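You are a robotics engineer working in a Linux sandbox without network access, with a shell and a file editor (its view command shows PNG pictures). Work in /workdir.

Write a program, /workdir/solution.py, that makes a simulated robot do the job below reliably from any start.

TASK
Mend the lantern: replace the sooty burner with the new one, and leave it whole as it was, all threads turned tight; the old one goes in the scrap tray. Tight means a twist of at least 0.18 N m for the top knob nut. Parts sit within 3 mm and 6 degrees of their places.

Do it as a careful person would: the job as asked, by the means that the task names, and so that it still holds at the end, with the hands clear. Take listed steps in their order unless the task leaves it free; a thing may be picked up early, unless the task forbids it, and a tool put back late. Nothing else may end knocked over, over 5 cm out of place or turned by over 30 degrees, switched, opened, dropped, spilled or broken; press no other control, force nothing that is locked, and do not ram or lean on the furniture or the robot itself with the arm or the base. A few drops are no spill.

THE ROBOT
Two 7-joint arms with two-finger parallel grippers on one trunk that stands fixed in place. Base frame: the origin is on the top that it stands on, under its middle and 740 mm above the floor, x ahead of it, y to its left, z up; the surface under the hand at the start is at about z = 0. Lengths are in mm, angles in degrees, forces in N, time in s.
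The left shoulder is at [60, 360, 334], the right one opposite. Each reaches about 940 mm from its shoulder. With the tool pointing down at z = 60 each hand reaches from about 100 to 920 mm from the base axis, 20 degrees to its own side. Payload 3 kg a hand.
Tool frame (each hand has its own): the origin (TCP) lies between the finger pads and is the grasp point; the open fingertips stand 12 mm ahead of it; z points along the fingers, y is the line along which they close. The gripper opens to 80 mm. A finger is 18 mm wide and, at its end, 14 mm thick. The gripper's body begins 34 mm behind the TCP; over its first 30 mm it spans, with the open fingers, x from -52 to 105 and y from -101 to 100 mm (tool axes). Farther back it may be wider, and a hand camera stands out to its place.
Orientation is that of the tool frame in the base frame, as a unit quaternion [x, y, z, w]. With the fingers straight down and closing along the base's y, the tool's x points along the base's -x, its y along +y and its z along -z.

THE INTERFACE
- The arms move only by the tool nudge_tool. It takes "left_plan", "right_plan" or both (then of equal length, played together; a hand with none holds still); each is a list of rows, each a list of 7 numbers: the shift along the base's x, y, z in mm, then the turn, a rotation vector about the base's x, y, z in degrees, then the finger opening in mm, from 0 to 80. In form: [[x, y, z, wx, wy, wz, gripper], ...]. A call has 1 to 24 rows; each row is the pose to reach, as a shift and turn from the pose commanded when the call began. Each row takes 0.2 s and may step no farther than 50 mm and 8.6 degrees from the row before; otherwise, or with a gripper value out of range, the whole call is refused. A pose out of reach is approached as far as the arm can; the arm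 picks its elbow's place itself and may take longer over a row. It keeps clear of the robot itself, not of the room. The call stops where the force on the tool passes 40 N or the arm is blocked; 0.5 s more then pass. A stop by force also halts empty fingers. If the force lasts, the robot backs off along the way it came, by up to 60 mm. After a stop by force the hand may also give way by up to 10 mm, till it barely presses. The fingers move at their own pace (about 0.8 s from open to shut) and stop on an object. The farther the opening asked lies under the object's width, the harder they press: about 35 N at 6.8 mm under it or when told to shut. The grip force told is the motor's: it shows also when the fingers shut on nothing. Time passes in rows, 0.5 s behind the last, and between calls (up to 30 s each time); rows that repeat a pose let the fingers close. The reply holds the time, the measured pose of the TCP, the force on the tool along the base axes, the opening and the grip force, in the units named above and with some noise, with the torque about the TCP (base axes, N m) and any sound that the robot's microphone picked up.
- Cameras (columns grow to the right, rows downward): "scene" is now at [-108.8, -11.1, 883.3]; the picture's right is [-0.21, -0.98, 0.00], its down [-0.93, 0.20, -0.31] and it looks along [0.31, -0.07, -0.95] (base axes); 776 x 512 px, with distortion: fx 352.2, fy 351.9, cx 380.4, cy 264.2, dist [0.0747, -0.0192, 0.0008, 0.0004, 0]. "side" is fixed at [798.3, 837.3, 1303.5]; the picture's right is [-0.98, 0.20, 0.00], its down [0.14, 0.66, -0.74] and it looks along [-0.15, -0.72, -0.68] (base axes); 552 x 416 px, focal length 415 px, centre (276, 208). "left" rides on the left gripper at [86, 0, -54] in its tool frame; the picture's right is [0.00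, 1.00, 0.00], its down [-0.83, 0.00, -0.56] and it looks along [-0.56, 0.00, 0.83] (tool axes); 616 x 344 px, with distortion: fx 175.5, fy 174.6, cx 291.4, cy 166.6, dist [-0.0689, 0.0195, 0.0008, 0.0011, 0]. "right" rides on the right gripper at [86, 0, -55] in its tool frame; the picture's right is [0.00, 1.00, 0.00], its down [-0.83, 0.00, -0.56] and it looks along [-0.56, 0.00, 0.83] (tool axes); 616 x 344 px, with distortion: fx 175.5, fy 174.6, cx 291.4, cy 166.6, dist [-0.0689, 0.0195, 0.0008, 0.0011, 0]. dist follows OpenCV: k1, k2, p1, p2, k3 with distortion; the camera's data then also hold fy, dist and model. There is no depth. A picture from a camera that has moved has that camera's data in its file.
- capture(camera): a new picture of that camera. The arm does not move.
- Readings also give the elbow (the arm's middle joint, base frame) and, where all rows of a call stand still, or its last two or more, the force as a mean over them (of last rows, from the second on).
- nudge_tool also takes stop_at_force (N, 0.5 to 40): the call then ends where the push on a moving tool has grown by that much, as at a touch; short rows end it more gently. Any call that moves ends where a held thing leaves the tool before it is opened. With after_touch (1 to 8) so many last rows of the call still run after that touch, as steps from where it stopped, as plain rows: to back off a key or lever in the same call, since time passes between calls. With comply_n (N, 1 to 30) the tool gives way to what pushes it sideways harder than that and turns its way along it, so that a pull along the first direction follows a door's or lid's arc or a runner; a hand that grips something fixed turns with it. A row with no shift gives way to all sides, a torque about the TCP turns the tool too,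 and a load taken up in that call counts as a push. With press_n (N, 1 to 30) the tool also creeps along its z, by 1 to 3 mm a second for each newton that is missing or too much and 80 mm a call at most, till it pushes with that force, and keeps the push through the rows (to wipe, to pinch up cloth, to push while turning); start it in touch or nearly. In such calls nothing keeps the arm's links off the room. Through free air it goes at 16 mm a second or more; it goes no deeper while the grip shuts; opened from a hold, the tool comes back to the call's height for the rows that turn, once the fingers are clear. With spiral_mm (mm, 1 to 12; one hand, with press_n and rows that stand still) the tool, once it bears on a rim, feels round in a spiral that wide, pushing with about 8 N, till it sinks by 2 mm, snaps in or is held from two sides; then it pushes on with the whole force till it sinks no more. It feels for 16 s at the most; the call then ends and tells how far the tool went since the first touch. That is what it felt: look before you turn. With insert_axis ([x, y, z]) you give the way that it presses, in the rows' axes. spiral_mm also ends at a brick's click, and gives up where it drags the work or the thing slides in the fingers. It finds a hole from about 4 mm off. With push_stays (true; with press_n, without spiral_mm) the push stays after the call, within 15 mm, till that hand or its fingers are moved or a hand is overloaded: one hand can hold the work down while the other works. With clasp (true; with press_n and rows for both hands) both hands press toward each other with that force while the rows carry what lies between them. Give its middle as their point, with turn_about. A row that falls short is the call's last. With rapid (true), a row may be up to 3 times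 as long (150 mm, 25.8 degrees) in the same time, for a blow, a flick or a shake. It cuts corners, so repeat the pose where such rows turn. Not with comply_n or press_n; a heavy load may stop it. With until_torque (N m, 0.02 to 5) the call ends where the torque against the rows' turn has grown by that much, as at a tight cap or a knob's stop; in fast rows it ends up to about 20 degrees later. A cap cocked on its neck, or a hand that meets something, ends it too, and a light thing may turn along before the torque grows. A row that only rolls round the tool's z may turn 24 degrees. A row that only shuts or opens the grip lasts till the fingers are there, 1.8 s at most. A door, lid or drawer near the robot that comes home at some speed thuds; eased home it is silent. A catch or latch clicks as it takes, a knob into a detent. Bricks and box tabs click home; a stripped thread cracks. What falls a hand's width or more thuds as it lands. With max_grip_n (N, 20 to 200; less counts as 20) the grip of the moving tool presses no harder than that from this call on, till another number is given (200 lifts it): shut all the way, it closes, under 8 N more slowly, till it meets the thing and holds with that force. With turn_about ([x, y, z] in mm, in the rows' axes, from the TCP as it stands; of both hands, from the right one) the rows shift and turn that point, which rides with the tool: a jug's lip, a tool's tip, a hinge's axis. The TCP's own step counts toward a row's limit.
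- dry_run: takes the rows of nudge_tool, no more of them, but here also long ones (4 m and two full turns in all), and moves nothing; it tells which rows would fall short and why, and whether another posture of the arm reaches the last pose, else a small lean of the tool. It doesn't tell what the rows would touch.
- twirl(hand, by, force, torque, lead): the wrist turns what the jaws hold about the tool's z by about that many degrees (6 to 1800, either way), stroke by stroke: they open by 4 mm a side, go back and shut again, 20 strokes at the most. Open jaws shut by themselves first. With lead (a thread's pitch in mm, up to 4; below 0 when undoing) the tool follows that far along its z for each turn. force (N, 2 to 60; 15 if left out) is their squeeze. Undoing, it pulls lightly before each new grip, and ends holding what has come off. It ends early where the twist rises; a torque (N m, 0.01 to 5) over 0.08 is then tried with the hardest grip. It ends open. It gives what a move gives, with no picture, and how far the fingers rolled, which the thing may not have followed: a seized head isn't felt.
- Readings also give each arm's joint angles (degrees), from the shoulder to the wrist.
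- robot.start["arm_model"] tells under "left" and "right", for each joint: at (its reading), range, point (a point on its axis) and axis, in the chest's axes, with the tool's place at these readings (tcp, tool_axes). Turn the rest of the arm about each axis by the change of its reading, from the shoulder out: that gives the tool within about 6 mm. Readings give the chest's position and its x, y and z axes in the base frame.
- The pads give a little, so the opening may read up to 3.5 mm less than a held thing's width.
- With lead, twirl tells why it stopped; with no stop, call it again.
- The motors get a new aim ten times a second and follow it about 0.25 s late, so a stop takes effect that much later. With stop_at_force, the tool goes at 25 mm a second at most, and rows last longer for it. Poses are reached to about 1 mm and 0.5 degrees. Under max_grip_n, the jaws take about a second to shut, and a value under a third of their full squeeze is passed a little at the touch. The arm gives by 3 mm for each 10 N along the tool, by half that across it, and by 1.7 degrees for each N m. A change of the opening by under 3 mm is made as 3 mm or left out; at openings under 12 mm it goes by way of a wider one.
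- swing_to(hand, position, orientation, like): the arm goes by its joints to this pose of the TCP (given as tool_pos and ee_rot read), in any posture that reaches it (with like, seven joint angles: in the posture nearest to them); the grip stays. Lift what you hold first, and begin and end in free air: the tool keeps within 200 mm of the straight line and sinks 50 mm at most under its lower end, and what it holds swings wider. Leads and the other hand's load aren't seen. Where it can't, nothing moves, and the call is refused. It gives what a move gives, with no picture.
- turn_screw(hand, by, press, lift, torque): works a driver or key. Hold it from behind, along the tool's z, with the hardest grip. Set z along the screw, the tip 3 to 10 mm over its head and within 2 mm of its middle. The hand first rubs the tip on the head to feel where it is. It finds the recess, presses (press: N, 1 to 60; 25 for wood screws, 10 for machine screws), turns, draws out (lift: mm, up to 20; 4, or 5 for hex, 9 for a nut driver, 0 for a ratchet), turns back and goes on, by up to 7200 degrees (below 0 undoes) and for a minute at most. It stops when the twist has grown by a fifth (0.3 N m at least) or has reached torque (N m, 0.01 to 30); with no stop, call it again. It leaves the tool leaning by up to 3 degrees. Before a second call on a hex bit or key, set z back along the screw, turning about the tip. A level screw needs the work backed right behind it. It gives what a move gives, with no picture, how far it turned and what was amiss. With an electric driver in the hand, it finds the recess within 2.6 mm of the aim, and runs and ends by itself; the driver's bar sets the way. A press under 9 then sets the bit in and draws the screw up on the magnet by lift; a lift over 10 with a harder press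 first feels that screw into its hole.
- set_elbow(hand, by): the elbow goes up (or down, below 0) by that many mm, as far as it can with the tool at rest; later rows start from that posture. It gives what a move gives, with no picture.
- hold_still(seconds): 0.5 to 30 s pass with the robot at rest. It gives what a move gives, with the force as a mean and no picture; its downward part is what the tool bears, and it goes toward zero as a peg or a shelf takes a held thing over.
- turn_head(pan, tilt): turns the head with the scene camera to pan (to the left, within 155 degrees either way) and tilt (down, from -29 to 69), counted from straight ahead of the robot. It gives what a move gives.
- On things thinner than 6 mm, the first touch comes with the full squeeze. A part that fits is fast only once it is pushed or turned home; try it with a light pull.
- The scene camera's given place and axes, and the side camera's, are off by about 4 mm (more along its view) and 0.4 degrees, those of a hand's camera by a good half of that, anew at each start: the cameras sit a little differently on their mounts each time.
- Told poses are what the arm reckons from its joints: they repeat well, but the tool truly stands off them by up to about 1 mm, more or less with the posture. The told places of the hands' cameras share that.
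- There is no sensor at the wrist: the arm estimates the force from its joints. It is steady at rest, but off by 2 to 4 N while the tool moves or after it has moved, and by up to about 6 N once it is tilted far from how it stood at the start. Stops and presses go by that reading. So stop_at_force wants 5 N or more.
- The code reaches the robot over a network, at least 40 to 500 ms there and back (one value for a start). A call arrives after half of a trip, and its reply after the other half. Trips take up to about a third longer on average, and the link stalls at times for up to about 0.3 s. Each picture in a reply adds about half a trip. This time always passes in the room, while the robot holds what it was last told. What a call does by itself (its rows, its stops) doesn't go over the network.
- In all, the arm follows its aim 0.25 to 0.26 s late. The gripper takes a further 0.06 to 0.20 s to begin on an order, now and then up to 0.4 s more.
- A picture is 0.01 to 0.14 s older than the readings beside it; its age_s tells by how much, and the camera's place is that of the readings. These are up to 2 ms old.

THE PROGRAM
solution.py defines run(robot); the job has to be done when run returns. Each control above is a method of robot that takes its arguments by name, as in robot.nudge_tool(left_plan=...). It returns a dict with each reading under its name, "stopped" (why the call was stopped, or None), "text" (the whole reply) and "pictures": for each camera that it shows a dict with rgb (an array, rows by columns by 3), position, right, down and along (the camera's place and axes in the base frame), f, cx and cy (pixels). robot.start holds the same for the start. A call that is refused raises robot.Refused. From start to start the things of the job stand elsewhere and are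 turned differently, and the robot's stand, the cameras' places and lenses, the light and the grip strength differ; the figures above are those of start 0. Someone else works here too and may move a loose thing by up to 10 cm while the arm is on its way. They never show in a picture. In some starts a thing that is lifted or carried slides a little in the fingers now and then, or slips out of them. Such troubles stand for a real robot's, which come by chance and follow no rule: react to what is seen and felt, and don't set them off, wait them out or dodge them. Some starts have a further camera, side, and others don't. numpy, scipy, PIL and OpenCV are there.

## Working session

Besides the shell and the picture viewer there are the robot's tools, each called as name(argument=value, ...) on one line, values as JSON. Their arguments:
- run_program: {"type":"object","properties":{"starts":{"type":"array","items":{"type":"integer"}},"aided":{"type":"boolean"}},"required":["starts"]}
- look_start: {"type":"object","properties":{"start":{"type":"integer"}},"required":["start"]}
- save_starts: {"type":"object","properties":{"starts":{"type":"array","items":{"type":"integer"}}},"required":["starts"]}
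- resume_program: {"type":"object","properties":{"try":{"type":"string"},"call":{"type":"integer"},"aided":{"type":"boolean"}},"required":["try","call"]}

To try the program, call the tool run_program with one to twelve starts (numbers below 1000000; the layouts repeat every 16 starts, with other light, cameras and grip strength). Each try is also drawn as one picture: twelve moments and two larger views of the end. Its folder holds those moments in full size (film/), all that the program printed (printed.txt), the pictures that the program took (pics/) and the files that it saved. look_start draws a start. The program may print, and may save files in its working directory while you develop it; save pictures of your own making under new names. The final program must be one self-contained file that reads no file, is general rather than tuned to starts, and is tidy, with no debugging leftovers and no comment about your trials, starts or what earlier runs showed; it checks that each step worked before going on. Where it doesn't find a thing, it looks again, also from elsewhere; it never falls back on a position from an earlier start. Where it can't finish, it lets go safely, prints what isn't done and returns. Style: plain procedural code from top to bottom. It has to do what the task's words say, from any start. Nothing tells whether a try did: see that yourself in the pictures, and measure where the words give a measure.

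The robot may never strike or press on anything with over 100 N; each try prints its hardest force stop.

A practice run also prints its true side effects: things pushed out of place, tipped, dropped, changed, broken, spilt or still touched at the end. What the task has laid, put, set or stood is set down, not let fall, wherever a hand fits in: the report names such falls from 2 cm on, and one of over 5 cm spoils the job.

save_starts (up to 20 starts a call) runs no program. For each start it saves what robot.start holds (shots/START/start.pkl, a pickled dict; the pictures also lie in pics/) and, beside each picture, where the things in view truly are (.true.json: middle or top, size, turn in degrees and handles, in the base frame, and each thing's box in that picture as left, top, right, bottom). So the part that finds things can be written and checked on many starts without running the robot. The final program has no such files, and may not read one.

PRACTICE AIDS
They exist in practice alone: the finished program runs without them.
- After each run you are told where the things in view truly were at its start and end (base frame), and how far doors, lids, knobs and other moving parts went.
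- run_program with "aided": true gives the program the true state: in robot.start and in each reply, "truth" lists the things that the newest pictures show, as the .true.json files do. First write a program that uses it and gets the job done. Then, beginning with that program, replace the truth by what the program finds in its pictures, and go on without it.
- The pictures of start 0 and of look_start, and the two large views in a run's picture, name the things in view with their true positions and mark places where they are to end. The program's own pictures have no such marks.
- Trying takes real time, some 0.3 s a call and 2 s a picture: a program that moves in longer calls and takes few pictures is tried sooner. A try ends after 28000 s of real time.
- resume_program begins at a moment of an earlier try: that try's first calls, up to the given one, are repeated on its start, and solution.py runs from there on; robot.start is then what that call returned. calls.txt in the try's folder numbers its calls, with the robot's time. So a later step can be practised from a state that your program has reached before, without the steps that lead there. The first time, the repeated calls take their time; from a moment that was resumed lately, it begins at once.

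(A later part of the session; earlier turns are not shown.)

run_program(starts=[3,4,5,6,7,8,9,11], aided=true)

```text
start 3: the program ran to its end; ended at 327 s after 157 calls; force stops 0; side effects: none; picture: runs/031_start3/film.png
truly, at the start (base frame, mm): hire lantern tank middle [105.0, -157.0, 99.0], turned -67.0 degrees; burner middle [219.0, -375.0, 21.0], turned 61.0 degrees; lantern shade middle [105.0, -156.0, 175.0], turned -67.0 degrees; top knob nut middle [105.0, -156.0, 200.0], turned -67.0 degrees; scrap tray top [244.0, 222.0, 4.0], turned -79.0 degrees; teal t-shirt middle [621.0, -516.0, 37.0], its own corners (two of the hem, then the upper outer ends) [[542.0, -520.0, 6.0], [614.0, -512.0, 6.0], [670.0, -614.0, 6.0], [566.0, -439.0, 6.0]], the middle of its top edge [705.0, -538.0, 10.0], 21% lying open; lantern leaflet middle [459.0, -136.0, 133.0], turned -86.0 degrees; washing basket middle [618.0, -525.0, 40.0], turned -90.0 degrees; spare part stand middle [212.0, -427.0, 11.0], turned -73.0 degrees
truly, at the end (base frame, mm): hire lantern tank middle [105.0, -157.0, 99.0], turned -67.0 degrees; burner middle [220.0, -99.0, 12.0], turned 129.0 degrees; lantern globe middle [103.0, -156.0, 110.0], turned -67.0 degrees; heat shield middle [104.0, -156.0, 154.0], turned -67.0 degrees; slotted chimney middle [54.0, -92.0, 24.0], turned -116.0 degrees; lantern shade middle [418.0, 197.0, 15.0], turned 38.0 degrees; top knob nut middle [344.0, -115.0, 13.0], turned -148.0 degrees; scrap tray top [244.0, 222.0, 4.0], turned -79.0 degrees
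cpu 43 Dropped('nut') | Dropped('shade') | Dropped('chimney') | Missed('chimney') | Blocked('the left') | Blocked('the right') | Blocked('the left') | Blocked('the right') | Blocked('the left') | Blocked('the right') | Blocked('the left') | Blocked('the right') | Blocked('the left') | Blocked('the right') | Blocked('the left') | Blocke twist 0

start 4: the program ran to its end; ended at 364 s after 173 calls; force stops 0; side effects: none; picture: runs/031_start4/film.png
truly, at the start (base frame, mm): hire lantern tank middle [83.0, -134.0, 99.0], turned -77.0 degrees; burner middle [247.0, -391.0, 21.0], turned 113.0 degrees; lantern shade middle [83.0, -133.0, 175.0], turned -77.0 degrees; top knob nut middle [83.0, -133.0, 200.0], turned -77.0 degrees; scrap tray top [230.0, 352.0, 4.0], turned -126.0 degrees; lantern leaflet middle [345.0, -25.0, 133.0], turned -86.0 degrees; teal t-shirt middle [621.0, -416.0, 37.0], its own corners (two of the hem, then the upper outer ends) [[542.0, -420.0, 6.0], [614.0, -412.0, 6.0], [670.0, -514.0, 6.0], [566.0, -339.0, 6.0]], the middle of its top edge [705.0, -438.0, 10.0], 21% lying open; washing basket middle [618.0, -425.0, 40.0], turned -90.0 degrees
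truly, at the end (base frame, mm): hire lantern tank middle [83.0, -133.0, 99.0], turned -75.0 degrees; burner middle [359.0, 300.0, 12.0], turned 173.0 degrees; lantern globe middle [81.0, -132.0, 110.0], turned -76.0 degrees; heat shield middle [83.0, -133.0, 154.0], turned -76.0 degrees; slotted chimney middle [83.0, -132.0, 161.0], turned -70.0 degrees; lantern shade middle [560.0, -122.0, 15.0], turned 29.0 degrees; top knob nut middle [160.0, 20.0, 11.0], turned 64.0 degrees; scrap tray top [230.0, 352.0, 4.0], turned -126.0 degrees
cpu 74 Dropped('burner') | Blocked('the left') | Blocked('the left') | Blocked('the left') | Dropped('chimney') | Blocked('the right') | Blocked('the right') | Blocked('the right') | Blocked('the left') | Blocked('the right') | Blocked('the left') | Blocked('the right') | Blocked('the left') | Blocked('the right') | Blocked('the left') twist 0

start 5: the program ran to its end; ended at 3068 s after 1017 calls; force stops 0; side effects: lp old burner was dropped, not set down; picture: runs/031_start5/film.png
truly, at the start (base frame, mm): hire lantern tank middle [81.0, -149.0, 99.0], turned -59.0 degrees; burner middle [245.0, -383.0, 21.0], turned -30.0 degrees; gauze mantle middle [80.0, -148.0, 117.0], turned -59.0 degrees; lantern globe middle [80.0, -148.0, 110.0], turned -59.0 degrees; heat shield middle [80.0, -148.0, 153.0], turned -59.0 degrees; slotted chimney middle [80.0, -148.0, 160.0], turned -59.0 degrees; lantern shade middle [80.0, -148.0, 175.0], turned -59.0 degrees; top knob nut middle [80.0, -148.0, 200.0], turned -59.0 degrees; sooty burner middle [80.0, -148.0, 87.0], turned -59.0 degrees; scrap tray top [209.0, 228.0, 4.0], turned -110.0 degrees; lantern leaflet middle [370.0, -116.0, 133.0], turned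 -77.0 degrees; teal t-shirt middle [621.0, -516.0, 37.0], its own corners (two of the hem, then the upper outer ends) [[542.0, -520.0, 6.0], [614.0, -512.0, 6.0], [670.0, -614.0, 6.0], [566.0, -439.0, 6.0]], the middle of its top edge [705.0, -538.0, 10.0], 21% lying open
truly, at the end (base frame, mm): hire lantern tank middle [93.0, -140.0, 99.0], turned -28.0 degrees; burner middle [91.0, -140.0, 111.0], turned -173.0 degrees; gauze mantle middle [521.0, 158.0, 18.0], turned -172.0 degrees; lantern globe middle [179.0, -280.0, 35.0], turned 8.0 degrees; heat shield middle [110.0, 43.0, 9.0], turned -66.0 degrees; slotted chimney middle [137.0, -76.0, 12.0], turned -76.0 degrees; lantern shade middle [60.0, 140.0, 15.0], turned -112.0 degrees; top knob nut middle [440.0, 300.0, 11.0], turned -143.0 degrees; sooty burner middle [91.0, -140.0, 87.0], turned -9.0 degrees; scrap tray top [209.0, 228.0, 4.0], turned -110.0 degrees; lantern leaflet middle [370.0, -116.0, 133.0], turned -77.0 degrees; spare part stand middle [240.0, -420.0, 11.0], turned -86.0 degrees
cpu 88 Dropped('chimney') | Dropped('shield') | Dropped('globe') | Dropped('mantle') | Dropped('sooty burner') | Dropped('burner') | Missed('rod') | Missed('rod') | Dropped('burner') | Missed('rod') | Missed('rod') | Missed('rod') | Missed('rod') | Missed('rod') | Missed('rod') | Missed('rod') | Dropped('burner') | Missed('rod') | Miss twist 0

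start 6: the program ran to its end; ended at 1194 s after 734 calls; force stops 0; side effects: none; picture: runs/031_start6/film.png
truly, at the start (base frame, mm): hire lantern tank middle [82.0, -199.0, 99.0], turned -91.0 degrees; burner middle [248.0, -355.0, 21.0], turned 147.0 degrees; gauze mantle middle [82.0, -198.0, 117.0], turned -91.0 degrees; lantern globe middle [82.0, -198.0, 110.0], turned -91.0 degrees; lantern shade middle [82.0, -198.0, 175.0], turned -91.0 degrees; top knob nut middle [82.0, -198.0, 200.0], turned -91.0 degrees; sooty burner middle [82.0, -198.0, 87.0], turned -91.0 degrees; scrap tray top [257.0, 272.0, 4.0], turned -104.0 degrees; lantern leaflet middle [409.0, -74.0, 133.0], turned -99.0 degrees; teal t-shirt middle [621.0, -466.0, 37.0], its own corners (two of the hem, then the upper outer ends) [[542.0, -470.0, 6.0], [614.0, -462.0, 6.0], [670.0, -564.0, 6.0], [566.0, -389.0, 6.0]], the middle of its top edge [705.0, -488.0, 10.0], 21% lying open; washing basket middle [618.0, -475.0, 40.0], turned -90.0 degrees
truly, at the end (base frame, mm): hire lantern tank middle [82.0, -199.0, 99.0], turned -91.0 degrees; burner middle [81.0, -198.0, 87.0], turned -111.0 degrees; gauze mantle middle [81.0, -198.0, 117.0], turned 168.0 degrees; lantern globe middle [81.0, -199.0, 110.0], turned -95.0 degrees; lantern shade middle [82.0, -198.0, 175.0], turned -96.0 degrees; top knob nut middle [82.0, -198.0, 200.0], turned 24.0 degrees; sooty burner middle [265.0, 277.0, 16.0], turned -118.0 degrees; scrap tray top [257.0, 272.0, 4.0], turned -104.0 degrees; spare part stand middle [213.0, -399.0, 11.0], turned -85.0 degrees; lantern leaflet middle [409.0, -74.0, 133.0], turned -99.0 degrees
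cpu 72 Dropped('burner') | Dropped('nut') | Dropped('globe') | Dropped('mantle') | Dropped('mantle') | Dropped('globe') | Missed('globe') | The lantern is mended. twist 0.26

start 7: the program ran to its end; ended at 219 s after 126 calls; force stops 0; side effects: none; picture: runs/031_start7/film.png
truly, at the start (base frame, mm): hire lantern tank middle [204.0, 44.0, 99.0], turned -130.0 degrees; burner middle [175.0, -282.0, 12.0], turned 107.0 degrees; gauze mantle middle [205.0, 44.0, 117.0], turned -130.0 degrees; lantern globe middle [205.0, 44.0, 110.0], turned -130.0 degrees; lantern shade middle [205.0, 44.0, 175.0], turned -130.0 degrees; top knob nut middle [205.0, 44.0, 200.0], turned -130.0 degrees; sooty burner middle [205.0, 44.0, 87.0], turned -130.0 degrees; scrap tray top [240.0, 319.0, 4.0], turned -90.0 degrees; lantern leaflet middle [454.0, 15.0, 133.0], turned -79.0 degrees; scrap tray middle [240.0, 319.0, 15.0], turned -90.0 degrees
truly, at the end (base frame, mm): hire lantern tank middle [204.0, 45.0, 99.0], turned -120.0 degrees; burner middle [200.0, -79.0, 12.0], turned 37.0 degrees; gauze mantle middle [205.0, 45.0, 117.0], turned -120.0 degrees; lantern globe middle [205.0, 45.0, 110.0], turned -120.0 degrees; heat shield middle [205.0, 45.0, 154.0], turned -120.0 degrees; slotted chimney middle [205.0, 45.0, 161.0], turned -119.0 degrees; lantern shade middle [171.0, 219.0, 19.0], turned 156.0 degrees; top knob nut middle [281.0, -79.0, 11.0], turned 0.0 degrees; sooty burner middle [205.0, 45.0, 87.0], turned -120.0 degrees; scrap tray top [240.0, 323.0, 4.0], turned -92.0 degrees; lantern leaflet middle [454.0, 15.0, 133.0], turned -79.0 degrees; scrap tray middle [240.0, 323.0, 15.0], turned -92.0 degrees
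cpu 26 Dropped('burner') | Dropped('shade') | Stopped: the shade lies upside down | Not done: the old burner is not in the scrap tray; the burner is not o twist 0

start 8: the program ran to its end; ended at 238 s after 140 calls; force stops 0; side effects: none; picture: runs/031_start8/film.png
truly, at the start (base frame, mm): hire lantern tank middle [21.0, -146.0, 99.0], turned -104.0 degrees; burner middle [238.0, -306.0, 21.0], turned -25.0 degrees; gauze mantle middle [22.0, -145.0, 117.0], turned -104.0 degrees; lantern shade middle [22.0, -145.0, 175.0], turned -104.0 degrees; top knob nut middle [22.0, -145.0, 200.0], turned -104.0 degrees; sooty burner middle [22.0, -145.0, 87.0], turned -104.0 degrees; scrap tray top [244.0, 356.0, 4.0], turned -110.0 degrees; lantern leaflet middle [424.0, -21.0, 133.0], turned -97.0 degrees; spare part stand middle [241.0, -347.0, 11.0], turned -99.0 degrees
truly, at the end (base frame, mm): hire lantern tank middle [21.0, -146.0, 99.0], turned -102.0 degrees; burner middle [160.0, -120.0, 12.0], turned -46.0 degrees; gauze mantle middle [21.0, -146.0, 117.0], turned -102.0 degrees; lantern globe middle [20.0, -146.0, 110.0], turned -102.0 degrees; heat shield middle [20.0, -146.0, 154.0], turned -94.0 degrees; slotted chimney middle [25.0, -140.0, 178.0], turned -88.0 degrees; lantern shade middle [420.0, 320.0, 15.0], turned -56.0 degrees; top knob nut middle [300.0, 17.0, 15.0], turned 24.0 degrees; sooty burner middle [21.0, -145.0, 87.0], turned -102.0 degrees; scrap tray top [244.0, 356.0, 4.0], turned -110.0 degrees
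cpu 27 Dropped('nut') | Dropped('chimney') | Missed('chimney') | Blocked('the left') | Blocked('the right') | Blocked('the left') | Blocked('the right') | Blocked('the left') | Blocked('the right') | Blocked('the left') | Blocked('the right') | Blocked('the left') | Blocked('the right') | Blocked('the left') | Blocked('the right') | Bl twist 0

start 9: the program ran to its end; ended at 630 s after 372 calls; force stops 0; side effects: none; picture: runs/031_start9/film.png
truly, at the start (base frame, mm): hire lantern tank middle [159.0, -174.0, 99.0], turned -103.0 degrees; burner middle [260.0, -442.0, 21.0], turned 173.0 degrees; lantern globe middle [159.0, -173.0, 110.0], turned -103.0 degrees; lantern shade middle [159.0, -173.0, 175.0], turned -103.0 degrees; top knob nut middle [159.0, -173.0, 200.0], turned -103.0 degrees; sooty burner middle [159.0, -173.0, 87.0], turned -103.0 degrees; scrap tray top [242.0, 215.0, 4.0], turned -87.0 degrees; lantern leaflet middle [454.0, -37.0, 133.0], turned -80.0 degrees; teal t-shirt middle [621.0, -516.0, 37.0], its own corners (two of the hem, then the upper outer ends) [[542.0, -520.0, 6.0], [614.0, -512.0, 6.0], [670.0, -614.0, 6.0], [566.0, -439.0, 6.0]], the middle of its top edge [705.0, -538.0, 10.0], 21% lying open; washing basket middle [618.0, -525.0, 40.0], turned -90.0 degrees
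truly, at the end (base frame, mm): 
cpu 41 Dropped('sooty burner') | Dropped('burner') | Dropped('mantle') | Dropped('mantle') | Dropped('shield') | Dropped('chimney') | Missed('chimney') | Blocked('the left') | Blocked('the right') | Blocked('the left') | Blocked('the right') | Blocked('the left') | Blocked('the right') | Blocked('the left') | Blocked('the right') | Blo twist 0

start 11: the program ran to its end; ended at 820 s after 457 calls; force stops 0; side effects: none; picture: runs/031_start11/film.png
truly, at the start (base frame, mm): hire lantern tank middle [137.0, -22.0, 99.0], turned -114.0 degrees; burner middle [176.0, -417.0, 21.0], turned -6.0 degrees; gauze mantle middle [137.0, -21.0, 117.0], turned -114.0 degrees; lantern globe middle [137.0, -21.0, 110.0], turned -114.0 degrees; lantern shade middle [137.0, -21.0, 175.0], turned -114.0 degrees; top knob nut middle [137.0, -21.0, 200.0], turned -114.0 degrees; scrap tray top [223.0, 245.0, 4.0], turned -106.0 degrees; lantern leaflet middle [457.0, -44.0, 133.0], turned -101.0 degrees
truly, at the end (base frame, mm): hire lantern tank middle [137.0, -21.0, 99.0], turned -124.0 degrees; burner middle [137.0, -20.0, 87.0], turned 36.0 degrees; gauze mantle middle [138.0, -21.0, 117.0], turned -121.0 degrees; lantern globe middle [137.0, -21.0, 110.0], turned -74.0 degrees; lantern shade middle [138.0, -21.0, 175.0], turned -168.0 degrees; top knob nut middle [137.0, -21.0, 200.0], turned -53.0 degrees; sooty burner middle [230.0, 245.0, 16.0], turned -135.0 degrees; scrap tray top [223.0, 245.0, 4.0], turned -106.0 degrees; lantern leaflet middle [457.0, -44.0, 133.0], turned -101.0 degrees; scrap tray middle [223.0, 245.0, 15.0], turned -106.0 degrees
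cpu 51 Dropped('burner') | Dropped('shade') | Dropped('chimney') | Dropped('globe') | Missed('shield') | Missed('shield') | Dropped('shield') | Dropped('shade') | The lantern is mended. twist 0.27
```

```bash
cd /workdir; wc -l src/*; cat src/p0_head* src/p9_job*
```

```text
   53 src/p0_head.py
  191 src/p1_arm.py
  117 src/p2_plan.py
  209 src/p3_move.py
   55 src/p4_know.py
   98 src/p6_see.py
  167 src/p7_match.py
  234 src/p8_find.py
  635 src/p9_job.py
 1759 total
"""Mend the lantern: take it apart, change the burner, put it together and tighten the nut.

Lengths are in mm, angles in degrees.  A pose is (x, y, z, heading, tilt): the fingers point
toward the heading, raised from straight down by the tilt, with the hand camera on top.
"""
from contextlib import suppress
from functools import partial

import cv2
import numpy as np
from scipy.sparse.csgraph import dijkstra
from scipy.spatial.transform import Rotation


class Trouble(Exception):
    """The job cannot go on."""


class Missed(Exception):
    """A step did not work, or a thing was not where it had been: the step has to be planned anew."""


class Dropped(Missed):
    """A part has left the fingers."""


class Blocked(Missed):
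    """The working arm has no clear way."""


# The parts on the lantern's rod, from the top down.  seat: height of the foot on the lantern;
# grip: height of the TCP over the foot; back: how far the TCP stays short of the axis, so that the
# rod clears the hand camera; aside: how far short of the rod the camera sees it past the held part;
# width: what the fingers close on; squeeze: their force in N.
PART_KEYS = ('seat', 'height', 'radius', 'grip', 'back', 'aside', 'tilt', 'width', 'squeeze')
PARTS = {name: dict(zip(PART_KEYS, values)) for name, values in {
    'nut': (190, 21, 15, 18, 0, 0, 0, 28.2, 60),
    'shade': (160, 30, 62, 32.5, 0, 96, 30, 39.1, 30),
    'chimney': (149, 23, 25, 20, 0, 50, 30, 49, 25),
    'shield': (145, 17, 33, 20.5, 0, 57, 30, 22, 30),
    'globe': (75, 70, 29, 63, 0, 82, 50, 57.4, 20),
    'mantle': (99, 36, 14, 27, 0, 55, 50, 26, 20),
    'sooty burner': (75, 24, 17, 28.5, 3, 46, 61, 20.1, 30),
    'burner': (75, 24, 17, 28.5, 3, 82, 61, 20.1, 30)}.items()}
COVERS = ['shade', 'chimney', 'shield', 'globe', 'mantle']
WHOLE = ['burner'] + COVERS[::-1] + ['nut']
ROD_TOP, LEDGE = 198, 188  # the rod's tip, and the foot of its thread
PITCH, THREAD_LENGTH, THREAD_TURN = 1, 6, 2160
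TRAY_FLOOR, STAND_TOP = 4, 9
NUT_GRIP = PARTS['nut']['seat'] + PARTS['nut']['grip']
TIGHT = 0.18
GIVE = 0.3  # how far the arm gives along the tool, in mm for each newton

# ---------------------------------------------------------------- handling the parts


def free_spots(world, name):
    """Places on the table with room for the part, and what it costs to go there."""
    part, (x, y) = PARTS[name], world['table'].T
    blocks = np.vstack([value for key, value in world['blocks'].items() if key != name] + [FEET])
    room = block_distances(np.column_stack([x, y, 0 * x]), blocks).min(1) - part['radius']
    away = np.hypot(x - world['where']['lantern'][0], y - world['where']['lantern'][1])
    free = (room > 22) & (away > 95 + part['radius'])
    spots = np.column_stack([x, y, np.tile([0, 0, 0, part['radius'], part['height']], (len(x), 1))])
    for other, balls in world['kept free'].items():
        if name not in WHOLE or WHOLE.index(other) < WHOLE.index(name):
            free &= (block_distances(balls[:, :3], spots) - balls[:, 3:]).min(0) > 0
    return x[free], y[free], (away / 120 + np.maximum(45 - room, 0) / 12)[free]


def spot_visits(x, y, costs, steps, headings):
    """Chains and their costs for all pairs of a place and a heading."""
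    count = len(headings)
    return visits(np.repeat(x, count), np.repeat(y, count), steps, np.tile(headings, len(x))), np.repeat(costs, count)


def clear_height(part):
    """How high the TCP has to be for the held part to pass over the rod."""
    return max(TRAVEL_HEIGHT, ROD_TOP + 17 + part['grip'])


def lantern_steps(name):
    """The steps of a visit to the lantern: where the rod shows beside the held part, over it, and down."""
    part = PARTS[name]
    return [(part['aside'], clear_height(part), part['tilt']), (part['back'], clear_height(part), part['tilt']),
            (part['back'], part['seat'] + part['grip'], part['tilt'])]


def table_steps(name, foot=0):
    part = PARTS[name]
    return [(part['back'], foot + part['grip'] + 55, part['tilt']), (part['back'], foot + part['grip'], part['tilt'])]


def lantern_errand(world, name, first=0):
    return visits(*world['where']['lantern'][:2], lantern_steps(name)[first:]), 0


def table_errand(world, name):
    x, y, foot = world['where'][name]
    return visits(x, y, table_steps(name, foot)), 0


def parking_errand(world, name):
    return spot_visits(*free_spots(world, name), table_steps(name), HEADINGS[::3])


def tray_errand(world):
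    """The hand stands steeper over the tray, to clear its rim."""
    x, y, _ = world['where']['tray']
    chains = np.vstack([visits(x + dx, y + dy, [(0, 130, tilt), (0, TRAY_FLOOR + 33, tilt)], HEADINGS[::2])
                        for tilt in (38, 20) for dx, dy in ((0, 0), (8, 8), (8, -8))])
    return chains, (38 - chains[:, 0, 4]) / 4 + np.hypot(chains[:, 0, 0] - x, chains[:, 0, 1] - y) / 6


def without(world, names):
    """The world as it will be with these things out of the way."""
    return dict(world, blocks={key: value for key, value in world['blocks'].items() if key not in names})


def side_spots(world, name):
    """Places from which a hand can take the part to the lantern: x, y, costs and the balls of that arm there."""
    part, bare = PARTS[name], without(world, [name] + (world['stack'] if 'sooty burner' in world['stack'] else []))
    hand = best_hand(bare, open_gap(part), lantern_errand(world, name), parking_errand(world, name))[0]
    chains, costs = promising(bare, hand, *parking_errand(world, name), open_gap(part))
    if len(chains):
        q, rooms, numbers = high_postures(dict(bare, joints=REST), hand, chains, costs, open_gap(part), None, 400)
    if len(chains) == 0 or len(q) == 0:
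        return [], [], [], []
    ends = chains[numbers, -1]
    low = follow(dict(bare, joints=REST), hand, q, np.stack([at_height(ends, SWING_HEIGHT), ends], 1), open_gap(part))[0]
    centres, radii, link = arm_balls(hand, low, open_gap(part))
    radii = np.broadcast_to(radii + np.where(link == 8, 5, 14) + AMPLE, centres.shape[:2])
    x, y, heading = ends[:, 0], ends[:, 1], np.radians(ends[:, 3])
    return (x + part['back'] * np.cos(heading), y + part['back'] * np.sin(heading),
            costs[numbers] + np.maximum(2 * AMPLE - rooms, 0), np.dstack([centres, radii]))


def reserve(world):
    """Keep places free for the parts that need most room, with room for the arm that handles them."""
    plans = []
    for attempt in range(5):
        plan, worst = dict(world, hand='left', **{'kept free': dict(world['kept free'])}), 0
        for name in ('mantle', 'globe', 'shade'):
            x, y, costs, balls = side_spots(plan, name)
            if len(x):
                best = np.argmin(costs + world['dice'].uniform(0, 3 * attempt, len(x)))
                plan['kept free'][name] = np.vstack([balls[best], [x[best], y[best], 20, PARTS[name]['radius'] + 25]])
            worst = max(worst, costs[best] if len(x) else 99)
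        plans.append((worst, plan['kept free']))
        if worst < 2 * AMPLE:
            break
    world['kept free'] = min(plans, key=lambda plan: plan[0])[1]


def over(world, place, back, z):
    """The pose at a height that brings the TCP to a place, or that far short of it."""
    heading = np.radians(here(world)[3])
    return here(world, x=place[0] - back * np.cos(heading), y=place[1] - back * np.sin(heading), z=z)


def feel_down(world, z, wanted, mm=5, force=6):
    """Sink toward z and give the height reached; a stop above the wanted height has to come twice."""
    x, y = here(world)[:2]
    reached = np.inf
    for _ in range(4):
        glide(world, [here(world, x=x, y=y, z=z)], mm, stop_at_force=force)
        last, reached = reached, tool(world, world['hand'])[0][2]
        if reached <= wanted or reached > last - 0.8:
            break
    return reached


def grasp(world, name, z):
    """Sink to the height z around the part and shut the fingers; gives whether they hold it."""
    part = PARTS[name]
    glide(world, [here(world, z=min(here(world)[2], z + 28))], 30)
    if feel_down(world, z, z + 1.5) < z + 3:
        for _ in range(2):
            excess = set_gap(world, part['width'] - 8, max_grip_n=part['squeeze']) - part['width']
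            if -4.5 < excess < 2.5:
                return True
            set_gap(world, open_gap(part))
            if excess < 0:
                break
            glide(world, [here(world, z=here(world)[2] + 2)])
    glide(world, [here(world, z=max(z + 55, TRAVEL_HEIGHT if name in world['stack'] else 0))], 25)
    return False


def lift(world, name):
    """Raise the grasped part off the rod or the table."""
    on_rod = name in world['stack']
    world['held'] = name
    forget(world, name)
    z = clear_height(PARTS[name]) if on_rod else here(world)[2] + 40
    if not glide(world, [here(world, z=z)], 14):
        raise Trouble('the %s does not come free' % name)


def let_go(world, z):
    """Open the fingers around the part and rise to the height z."""
    name, world['held'] = world['held'], None
    set_gap(world, open_gap(PARTS[name]))
    glide(world, [here(world, z=z)], 25)


def turning_costs(world, name, wanted):
    """What each heading costs: the wanted one least, those that have failed most."""
    costs = sum(12. * (np.abs(wrapped(HEADINGS - heading)) < 25) for heading in world['failed'].get(name, []))
    return costs + (0 * HEADINGS if wanted is None else np.minimum(np.abs(wrapped(HEADINGS - wanted)) / 3, 9))


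def fail(world, name):
    world['failed'].setdefault(name, []).append(here(world)[3])
    raise Missed(name)


def take(world, name):
    """Pick a part from the lantern or from the table."""
    part = PARTS[name]
    world['gap'][world['hand']], world['steps'] = open_gap(part), table_steps(name)
    chains = (lantern_errand(world, name, 1) if name in world['stack'] else table_errand(world, name))[0]
    chain = visit(world, chains, turning_costs(world, name, world['left at'].get(name)))
    if not still_there(world, name):
        raise Missed(name)
    x, y, foot = world['where'][name]
    glide(world, [over(world, (x, y), part['back'], chain[0, 2])])
    if not grasp(world, name, foot + part['grip']):
        fail(world, name)
    world['taken at'][name] = world['taken at'].get(name, 0) + here(world)[3] - world['left at'].pop(name, 0)
    lift(world, name)


def set_down(world, z):
    """Lower the held part till it stands, which it should with the TCP at z, and let go of it."""
    glide(world, [here(world, z=z + 16)], 25)
    feel_down(world, z - 7, z + 2, 1.5)
    let_go(world, z + 55)


def park(world, name, spots=None):
    """Stand the held part on the best of the spots (x, y, costs), or on any free place of the table."""
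    visit(world, *spot_visits(*(spots or free_spots(world, name)), world['steps'], HEADINGS[::3]))
    back, z, _ = world['steps'][-1]
    record(world, name, *over(world, here(world), -back, 0)[:2], 0)
    world['left at'][name] = here(world)[3]
    world['kept free'].pop(name, None)
    set_down(world, z)
    still_there(world, name)


def line_up(world, name, chains, costs=0):
    """Bring the held part over the rod; gives the height of the TCP over the part's foot."""
    chain = visit(world, chains, costs)
    if not still_there(world, 'lantern'):
        raise Missed('lantern')
    offset = world['offset']
    if offset is None:
        world['stuck'] = True
        raise Missed(name)
    glide(world, [over(world, world['where']['lantern'] - offset, 0, chain[0, 2])], 30)
    glide(world, [here(world, z=ROD_TOP + 5 - offset[2])], 20)
    return -offset[2]


def feel_for_hole(world, mm):
    """Let the hand feel round in a spiral till the held part slips down the rod; gives the height reached."""
    nudge(world, rows_to(world, np.array([here(world)] * 2)), press_n=5, spiral_mm=mm, insert_axis=[0, 0, -1])
    aim_here(world, world['hand'])
    check_held(world)
    return here(world)[2]


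def thread(world, name):
    """Put the held part over the rod and down to its seat.  It may catch at the tip and at the foot of the thread."""
    part = PARTS[name]
    costs = turning_costs(world, 'rod', world['taken at'][name] if name in COVERS else None)
    hang = line_up(world, name, lantern_errand(world, name)[0], costs)
    seat, reached = part['seat'] + hang, here(world)[2]
    for _ in range(6):
        for z, mm in ((ROD_TOP - 14 + hang, 2), (seat + 6, 5), (seat - 4, 1.5)):
            if reached > z + 1.5:
                reached = feel_down(world, z, np.inf, mm)
            if reached > z + 1.5:
                break
        if reached > seat + 2.5:
            reached = feel_for_hole(world, 3 if reached - hang + part['height'] > ROD_TOP - 1 else 1.5)
        if reached <= seat + 2.5:
            let_go(world, clear_height(part))
            return put_on(world, name)
    glide(world, [here(world, z=clear_height(part))], 14)
    world['stuck'] = 'rod' in world['failed']
    fail(world, 'rod')


def scrap(world, name):
    """Lay the held burner in the tray."""
    aside = visit(world, *tray_errand(world))[0, :3] - world['where']['tray']
    if not still_there(world, 'tray'):
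        raise Missed('tray')
    glide(world, [over(world, world['where']['tray'] + aside, 0, 130)])
    set_down(world, TRAY_FLOOR + 33)
    find_loose(world, name)


def pick_anyhow(world, name, goals):
    """Pick a part from the table with the hand and tilt that suit both it and the goals (x, y, costs)."""
    part, (x, y, foot), options = PARTS[name], world['where'][name], []
    gap, grip, widths = (58, 18, (16, 40)) if 'burner' in name else (open_gap(part), part['grip'], part['width'] + np.array([-5, 3]))
    costs, low = turning_costs(world, name, None), without(world, ['stand'])
    for back, tilt in ((2, 44), (4, 53), (2, 25), (0, 8)):
        source = visits(x, y, [(back, foot + grip + 60, tilt), (back, foot + grip, tilt)])
        steps = [(back, grip + 60, tilt), (back, grip, tilt)]
        for hand in (world['hand'], OTHER[world['hand']]):
            room = min(room_for(low, hand, source, costs, gap), 2 * AMPLE)
            onward = room > SCANT and room_for(world, hand, *spot_visits(*goals, steps, HEADINGS[::3]), gap) > 0
            options.append((room + 10 * onward - len(options) / 4 - world['doubt'][hand] / 2, hand, source, steps))
        if max(option[0] for option in options) > 10 + AMPLE:
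            break
    _, hand, source, world['steps'] = max(options, key=lambda option: option[0])
    use(world, hand)
    world['gap'][hand] = gap
    stand = world['blocks'].pop('stand', np.zeros((0, 7)))
    try:
        visit(world, source, costs)
    finally:
        world['blocks']['stand'] = stand
    if not still_there(world, name):
        raise Missed(name)
    x, y, foot = world['where'][name]
    glide(world, [over(world, (x, y), world['steps'][0][0], foot + grip + rise) for rise in (60, 24)], 30)
< truncated lines 343-364 >
...ow if tilt == then else high
        for hand in SIDE:
            room = min(room_for(world, hand, *errand, gap), AMPLE) - world['doubt'][hand] / 2
            options.append((room + 12 * (tilt != then) - errand[1].min(), hand, errand, [(0, z + 55, then), (0, z, then)]))
    _, hand, errand, world['steps'] = max(options, key=lambda option: option[0])
    use(world, hand)
    world['gap'][hand] = gap
    z = visit(world, *errand)[-1, 2]
    if not still_there(world, name) or abs(wrapped(world['stance'][name][0] - turn)) * (lean < 135) > 25:
        raise Missed(name)
    glide(world, [over(world, world['where'][name] + shift, 0, z + rise) for rise in (70, part['radius'] + 18)], 30)
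    if feel_down(world, z, z + 4) < z + 7:
        if -8 < set_gap(world, part['width'] - 8, max_grip_n=part['squeeze']) - 2 * part['radius'] < 3:
            return lift(world, name)
    set_gap(world, gap)
    glide(world, [here(world, z=z + 70)], 25)
    fail(world, name)


def relay(world, name):
    """Move a part on the table to a place from which a hand can take it to the lantern."""
    for _ in range(3):
        x, y, costs, balls = side_spots(world, name)
        if len(x) == 0:
            raise Blocked('there is no room on the table for the %s' % name)
        pick_anyhow(world, name, (x, y, costs))
        goals = spot_visits(x, y, costs, world['steps'], HEADINGS[::3])
        if room_for(world, world['hand'], *goals, open_gap(PARTS[name])) > 0:
            park(world, name, (x, y, costs))
            spot = world['where'][name]
            world['kept free'][name] = balls[(np.hypot(x - spot[0], y - spot[1]) + costs / 10).argmin()]
            del world['left at'][name]
            return
        free_x, free_y, _ = free_spots(world, name)
        park(world, name, (free_x, free_y, np.hypot(free_x - x[0], free_y - y[0]) / 30))
    raise Blocked('the %s could not be brought within reach' % name)


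def fetch(world, name):
    """Take a part from the table with a hand that can bring it to the lantern."""
    for attempt in range(2):
        hand, room = best_hand(world, open_gap(PARTS[name]), table_errand(world, name), lantern_errand(world, name))
        if name == 'nut':
            turner = nut_stroke(world, ('left', 'right'))[0]
            if room_for(world, turner, *table_errand(world, name), open_gap(PARTS[name])) > 0:
                hand = turner
        if room > SCANT or attempt:
            break
        relay(world, name)
    use(world, hand)
    take(world, name)
    world['kept free'].pop(name, None)


# ---------------------------------------------------------------- the nut


def nut_visits(world, half, way):
    """Chains that come down on the nut and turn by twice half, to the left (way 1) or to the right (-1)."""
    chains = visits(*world['where']['lantern'][:2], [(0, TRAVEL_HEIGHT, 0), (0, NUT_GRIP + 0.1, 0), (0, NUT_GRIP, 0)])
    chains[..., 3] += way * half * np.array([-1, -1, 1])
    return chains


def nut_stroke(world, hands):
    """The hand for the nut and half the longest stroke that it has room for."""
    options = []
    for half in (87, 65, 45, 30, 18):
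        for hand in hands:
            options.append((room_for(world, hand, nut_visits(world, half, 1), 0, 40) - world['doubt'][hand], hand, half))
            if options[-1][0] >= AMPLE + 2:
                return hand, half
    return max(options)[1:]


def stroke(world, angle, degrees=22, **options):
    """Grip the nut and turn it by the angle, in rows of that many degrees; gives how far it turned."""
    hand, part, before = world['hand'], PARTS['nut'], here(world)
    gap = world['gap'][hand] = part['width'] - 8
    poses = between(before, before + [0, 0, PITCH * angle / 360, angle, 0], 45, degrees)[:23]
    reply = nudge(world, np.vstack([[0, 0, 0, 0, 0, 0, gap], rows_to(world, poses)]), max_grip_n=part['squeeze'], **options)
    after = poses[-1]
    if reply['stopped'] or 'out of reach' in reply['text']:
        aim_here(world, hand)
        after[3] = before[3] + angle / 2 + wrapped(here(world)[3] - before[3] - angle / 2)
    if 'press_n' in options:
        after[2] = tool(world, hand)[0][2] - GIVE * reply[hand + '_wrist_force'][2]
    aim_at(world, after)
    if abs(reply[hand + '_finger_gap'] - part['width']) > 4:
        world['held'] = None
        raise Dropped('nut')
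    return abs(after[3] - before[3])


def release(world):
    """Ease the press on the nut and open the fingers; gives the twist that they bore."""
    hand = world['hand']
    torque, eased = world['reply'][hand + '_torque'][2], here(world, z=tool(world, hand)[0][2])
    rows = rows_to(world, np.array([eased, eased]))
    world['held'], world['gap'][hand], rows[1, 6] = None, 40, 40
    nudge(world, rows)
    aim_at(world, eased)
    return torque - world['reply'][hand + '_torque'][2]


def go_back(world, start, z, half, way):
    """Come to the start of the next stroke, which is planned anew if the elbow has drifted."""
    hand, start = world['hand'], at_height(start, z)
    centred = start + [0, 0, 0, way * half + wrapped(here(world)[3] - start[3] - way * half), 0]
    nudge(world, rows_to(world, np.vstack([centred, between(centred, start, 45, 22)])))
    aim_at(world, at_height(start, tool(world, hand)[0][2]))
    if abs(here(world)[2] - z) > 1.5:
        glide(world, [start])
    swept = np.array([[start, start + [0, 0, 0, 2 * half * way, 0]]])
    if follow(world, hand, world['joints'][hand][None], swept, 40)[1][0] < min(0, world['stroke room'] - 3):
        glide(world, [here(world, z=TRAVEL_HEIGHT)], 25)
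        visit(world, nut_visits(world, half, way))
        glide(world, [here(world, x=start[0], y=start[1]), here(world, x=start[0], y=start[1], z=z + 18)], 30)
        feel_down(world, z, z + 1.5)
        return stroke_start(world, half, way)
    return start


def stroke_start(world, half, way):
    """Take the pose as the start of the strokes, and note how much room they have."""
    start = here(world, tilt=0)
    glide(world, [start])
    swept = np.array([[start, start + [0, 0, 0, 2 * half * way, 0]]])
    world['stroke room'] = follow(world, world['hand'], world['joints'][world['hand']][None], swept, 40)[1][0]
    return start


def comes_free(world):
    """Pull lightly on the held nut; if the lantern hangs on it, go down again."""
    hand, z = world['hand'], here(world)[2]
    before = world['robot'].hold_still(seconds=0.5)[hand + '_wrist_force'][2]
    free = glide(world, [here(world, z=z + 7)], 2.5, stop_at_force=7)
    if free and world['robot'].hold_still(seconds=0.5)[hand + '_wrist_force'][2] > before - 4:
        return True
    glide(world, [here(world, z=z)], 3)
    return False


def unscrew(world, half):
    """Undo the nut and lift it off.  The first turn is made under pressure, so that the lantern stays."""
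    world['gap'][world['hand']], world['steps'] = 50, table_steps('nut')
    visit(world, nut_visits(world, half, 1))
    if not still_there(world, 'nut'):
        raise Missed('lantern')
    glide(world, [over(world, world['where']['nut'], 0, TRAVEL_HEIGHT)])
    if not grasp(world, 'nut', NUT_GRIP):
        raise Missed('nut')
    start, due = stroke_start(world, half, 1), THREAD_TURN + 140
    turned = stroke(world, min(2 * half, 50), 8, press_n=11)
    for _ in range(150):
        if turned >= due - 1:
            if comes_free(world):
                return lift(world, 'nut')
            due += 2 * half
        if due > 2 * THREAD_TURN:
            break
        release(world)
        start = go_back(world, start, NUT_GRIP + min(THREAD_LENGTH, PITCH * turned / 360), half, 1)
        turned += stroke(world, max(10, (due - turned - 0.5) % (2 * half) + 0.5))
    raise Trouble('the nut does not come off')


def seat_nut(world, half):
    """Find the rod's tip with the held nut: where it fits, it sinks 2 mm lower than beside it."""
    hang = line_up(world, 'nut', nut_visits(world, half, -1))
    aim, axes = here(world), tool_axes(here(world))
    glide(world, [aim + [*(4 * axes[:, 1]), 0, 0]])
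    rim = feel_down(world, ROD_TOP + hang - 7, ROD_TOP + hang + 1.5, 1.5)
    for k in range(50 if rim > ROD_TOP + hang - 5 else 0):
        hop = aim + [*(np.sqrt(k) * axes[:, :2] @ [0.65 * np.cos(2.4 * k), 0.42 * np.sin(2.4 * k)]), 0, 0]
        poses = [here(world, z=rim + 2.5)] + [at_height(hop, rim + dz) for dz in (2.5, 2.5, 0.5, -1, -2.5)]
        nudge(world, rows_to(world, np.array(poses)))
        aim_at(world, poses[-1])
        check_held(world)
        if tool(world, world['hand'])[0][2] < rim - 1.2:
            return
    glide(world, [here(world, z=TRAVEL_HEIGHT)], 14)
    world['stuck'] = 'rod' in world['failed']
    fail(world, 'rod')


def screw_on(world, half):
    """Set the nut on the rod and run it down.  The last strokes are short and press on it, so that the lantern stays."""
    seat_nut(world, half)
    start, turned, twists = stroke_start(world, half, -1), 0, [0, 0, 0]
    put_on(world, 'nut')
    while np.mean(twists[-3:]) < TIGHT + 0.06 and len(twists) < 150 and turned < THREAD_TURN + 1100:
        angle = min(2 * half, THREAD_TURN - 70 - turned)
        if angle < 20:
            turned += stroke(world, -20, 4, press_n=11)
        else:
            turned += stroke(world, -angle, press_n=8) if turned < 400 else stroke(world, -angle)
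        twists.append(release(world) * (angle < 20))
        start = go_back(world, start, NUT_GRIP + max(0, THREAD_LENGTH - PITCH * turned / 360), half, -1)
    world['twist'] = np.mean(twists[-3:])
    glide(world, [here(world, z=TRAVEL_HEIGHT)], 25)


# ---------------------------------------------------------------- the job


def begin(robot):
    """What the program knows, about the arms, about the things, and about how the job is going."""
    world = {'robot': robot, 'dice': np.random.default_rng(0), 'hand': 'left', 'held': None, 'joints': {}, 'pose': {},
             'aim': {}, 'gap': dict.fromkeys(SIDE, 80), 'mount': {}, 'mount errors': {'left': [], 'right': []},
             'scene shift': np.zeros(3), 'where': {}, 'stance': {}, 'blocks': {}, 'refuted': {}, 'kept free': {},
             'stack': ['sooty burner'] + WHOLE[1:], 'raised': 0, 'left at': {}, 'taken at': {}, 'prepared': False,
             'refused': {'left': [], 'right': []},
             'scrapped': False, 'twist': 0, 'stuck': False, 'failed': {}, 'doubt': dict.fromkeys(SIDE, 0)}
    note(world, robot.start)
    for hand in SIDE:
        aim_here(world, hand)
    return world


def prepare(world):
    """Bring the new burner within reach and keep room for the parts that need most."""
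    relay(world, 'burner')
    reserve(world)
    world['prepared'] = True


def pick_next(world):
    """Take the part whose turn it is."""
    stack = world['stack']
    for name in world['blocks']:
        if name in PARTS and world['stance'][name][1] > 45 and not (name == 'sooty burner' and world['scrapped']):
            return pick_fallen(world, name)
    if not world['prepared']:
        return prepare(world)
    if 'sooty burner' not in stack and not world['raised'] and stack != WHOLE:
        if world['scrapped']:
            return fetch(world, WHOLE[len(stack)])
        return pick_anyhow(world, 'sooty burner', [[value] for value in (*world['where']['tray'][:2], 0)])
    name = stack[-1]
    if world['raised'] and name in world['failed']:
        return find_loose(world, name, on_rod=False)
    if name == 'nut' and not world['raised']:
        hand, half = nut_stroke(world, ('left', 'right'))
        use(world, hand)
        return unscrew(world, half)
    onward = tray_errand(world) if name == 'sooty burner' else parking_errand(world, name)
    use(world, best_hand(world, open_gap(PARTS[name]), lantern_errand(world, name), onward)[0])
    take(world, name)


def place_held(world):
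    """Put the held part where it belongs at this stage."""
    name = world['held']
    if name == 'sooty burner':
        scrap(world, name)
    elif not world['scrapped'] or name != WHOLE[len(world['stack'])] or world['steps'] != table_steps(name):
        park(world, name)
    elif name == 'nut':
        screw_on(world, nut_stroke(world, [world['hand']])[1])
    else:
        thread(world, name)


def next_step(world):
    """Pick or place a part.  A part that cannot be brought to its place is put down, to be gripped anew."""
    name = world['held']
    try:
        if name is None:
            pick_next(world)
        elif world['stuck']:
            world['stuck'] = False
            park(world, name)
        else:
            place_held(world)
            world['doubt'], world['failed'] = dict.fromkeys(SIDE, 0), {}
    except Blocked:
        world['doubt'][world['hand']] += 12
        world['stuck'] = world['held'] is not None
        if world['doubt'][world['hand']] > 30:
            world['kept free'] = {}
        raise
    except Dropped as dropped:
        name, world['stuck'] = str(dropped), False
        set_gap(world, open_gap(PARTS[name]))
        glide(world, [here(world, z=max(here(world)[2], clear_height(PARTS[name])))], 25)
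        find_loose(world, name)
        raise


def finish(world):
    """Take the hand away and see that the lantern stands whole."""
    whole = sight(world, look(world, world['hand']), 'lantern', world['where']['lantern'], NEAR)
    rise(world)
    if not whole:
        raise Trouble('the lantern does not look whole')


def mend(world):
    survey(world)
    setbacks = 0
    while setbacks < 30 and world['reply']['time_s'] < 4000:
        if world['stack'] == WHOLE and world['twist'] >= TIGHT:
            return finish(world)
        try:
            next_step(world)
        except Missed:
            setbacks += 1
    raise Trouble('there were too many setbacks')


def let_go_safely(world):
    """Stand what the hand holds on the table, or else on what is under it, and bring the hand up."""
    name = world['held']
    if name and np.linalg.norm(here(world)[:2] - world['where']['lantern'][:2]) > 12:
        with suppress(Trouble, Missed):
            park(world, name)
    if world['held']:
        feel_down(world, 25, np.inf)
        world['held'] = None
    set_gap(world, min(80, world['reply'][world['hand'] + '_finger_gap'] + 24))
    glide(world, [here(world, z=max(here(world)[2], TRAVEL_HEIGHT + 35))], 25)


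def run(robot):
    world = begin(robot)
    try:
        mend(world)
    except (Trouble, Missed, robot.Refused) as trouble:
        print('Stopped:', trouble)
        with suppress(robot.Refused):
            let_go_safely(world)
    left = [] if world['scrapped'] else ['the old burner is not in the scrap tray']
    left += ['the %s is not on the lantern' % name for name in WHOLE if name not in world['stack']]
    left += [] if world['twist'] >= TIGHT or 'sooty burner' in world['stack'] else ['the nut is not tight']
    print('Not done: ' + '; '.join(left) if left else 'The lantern is mended.')
```

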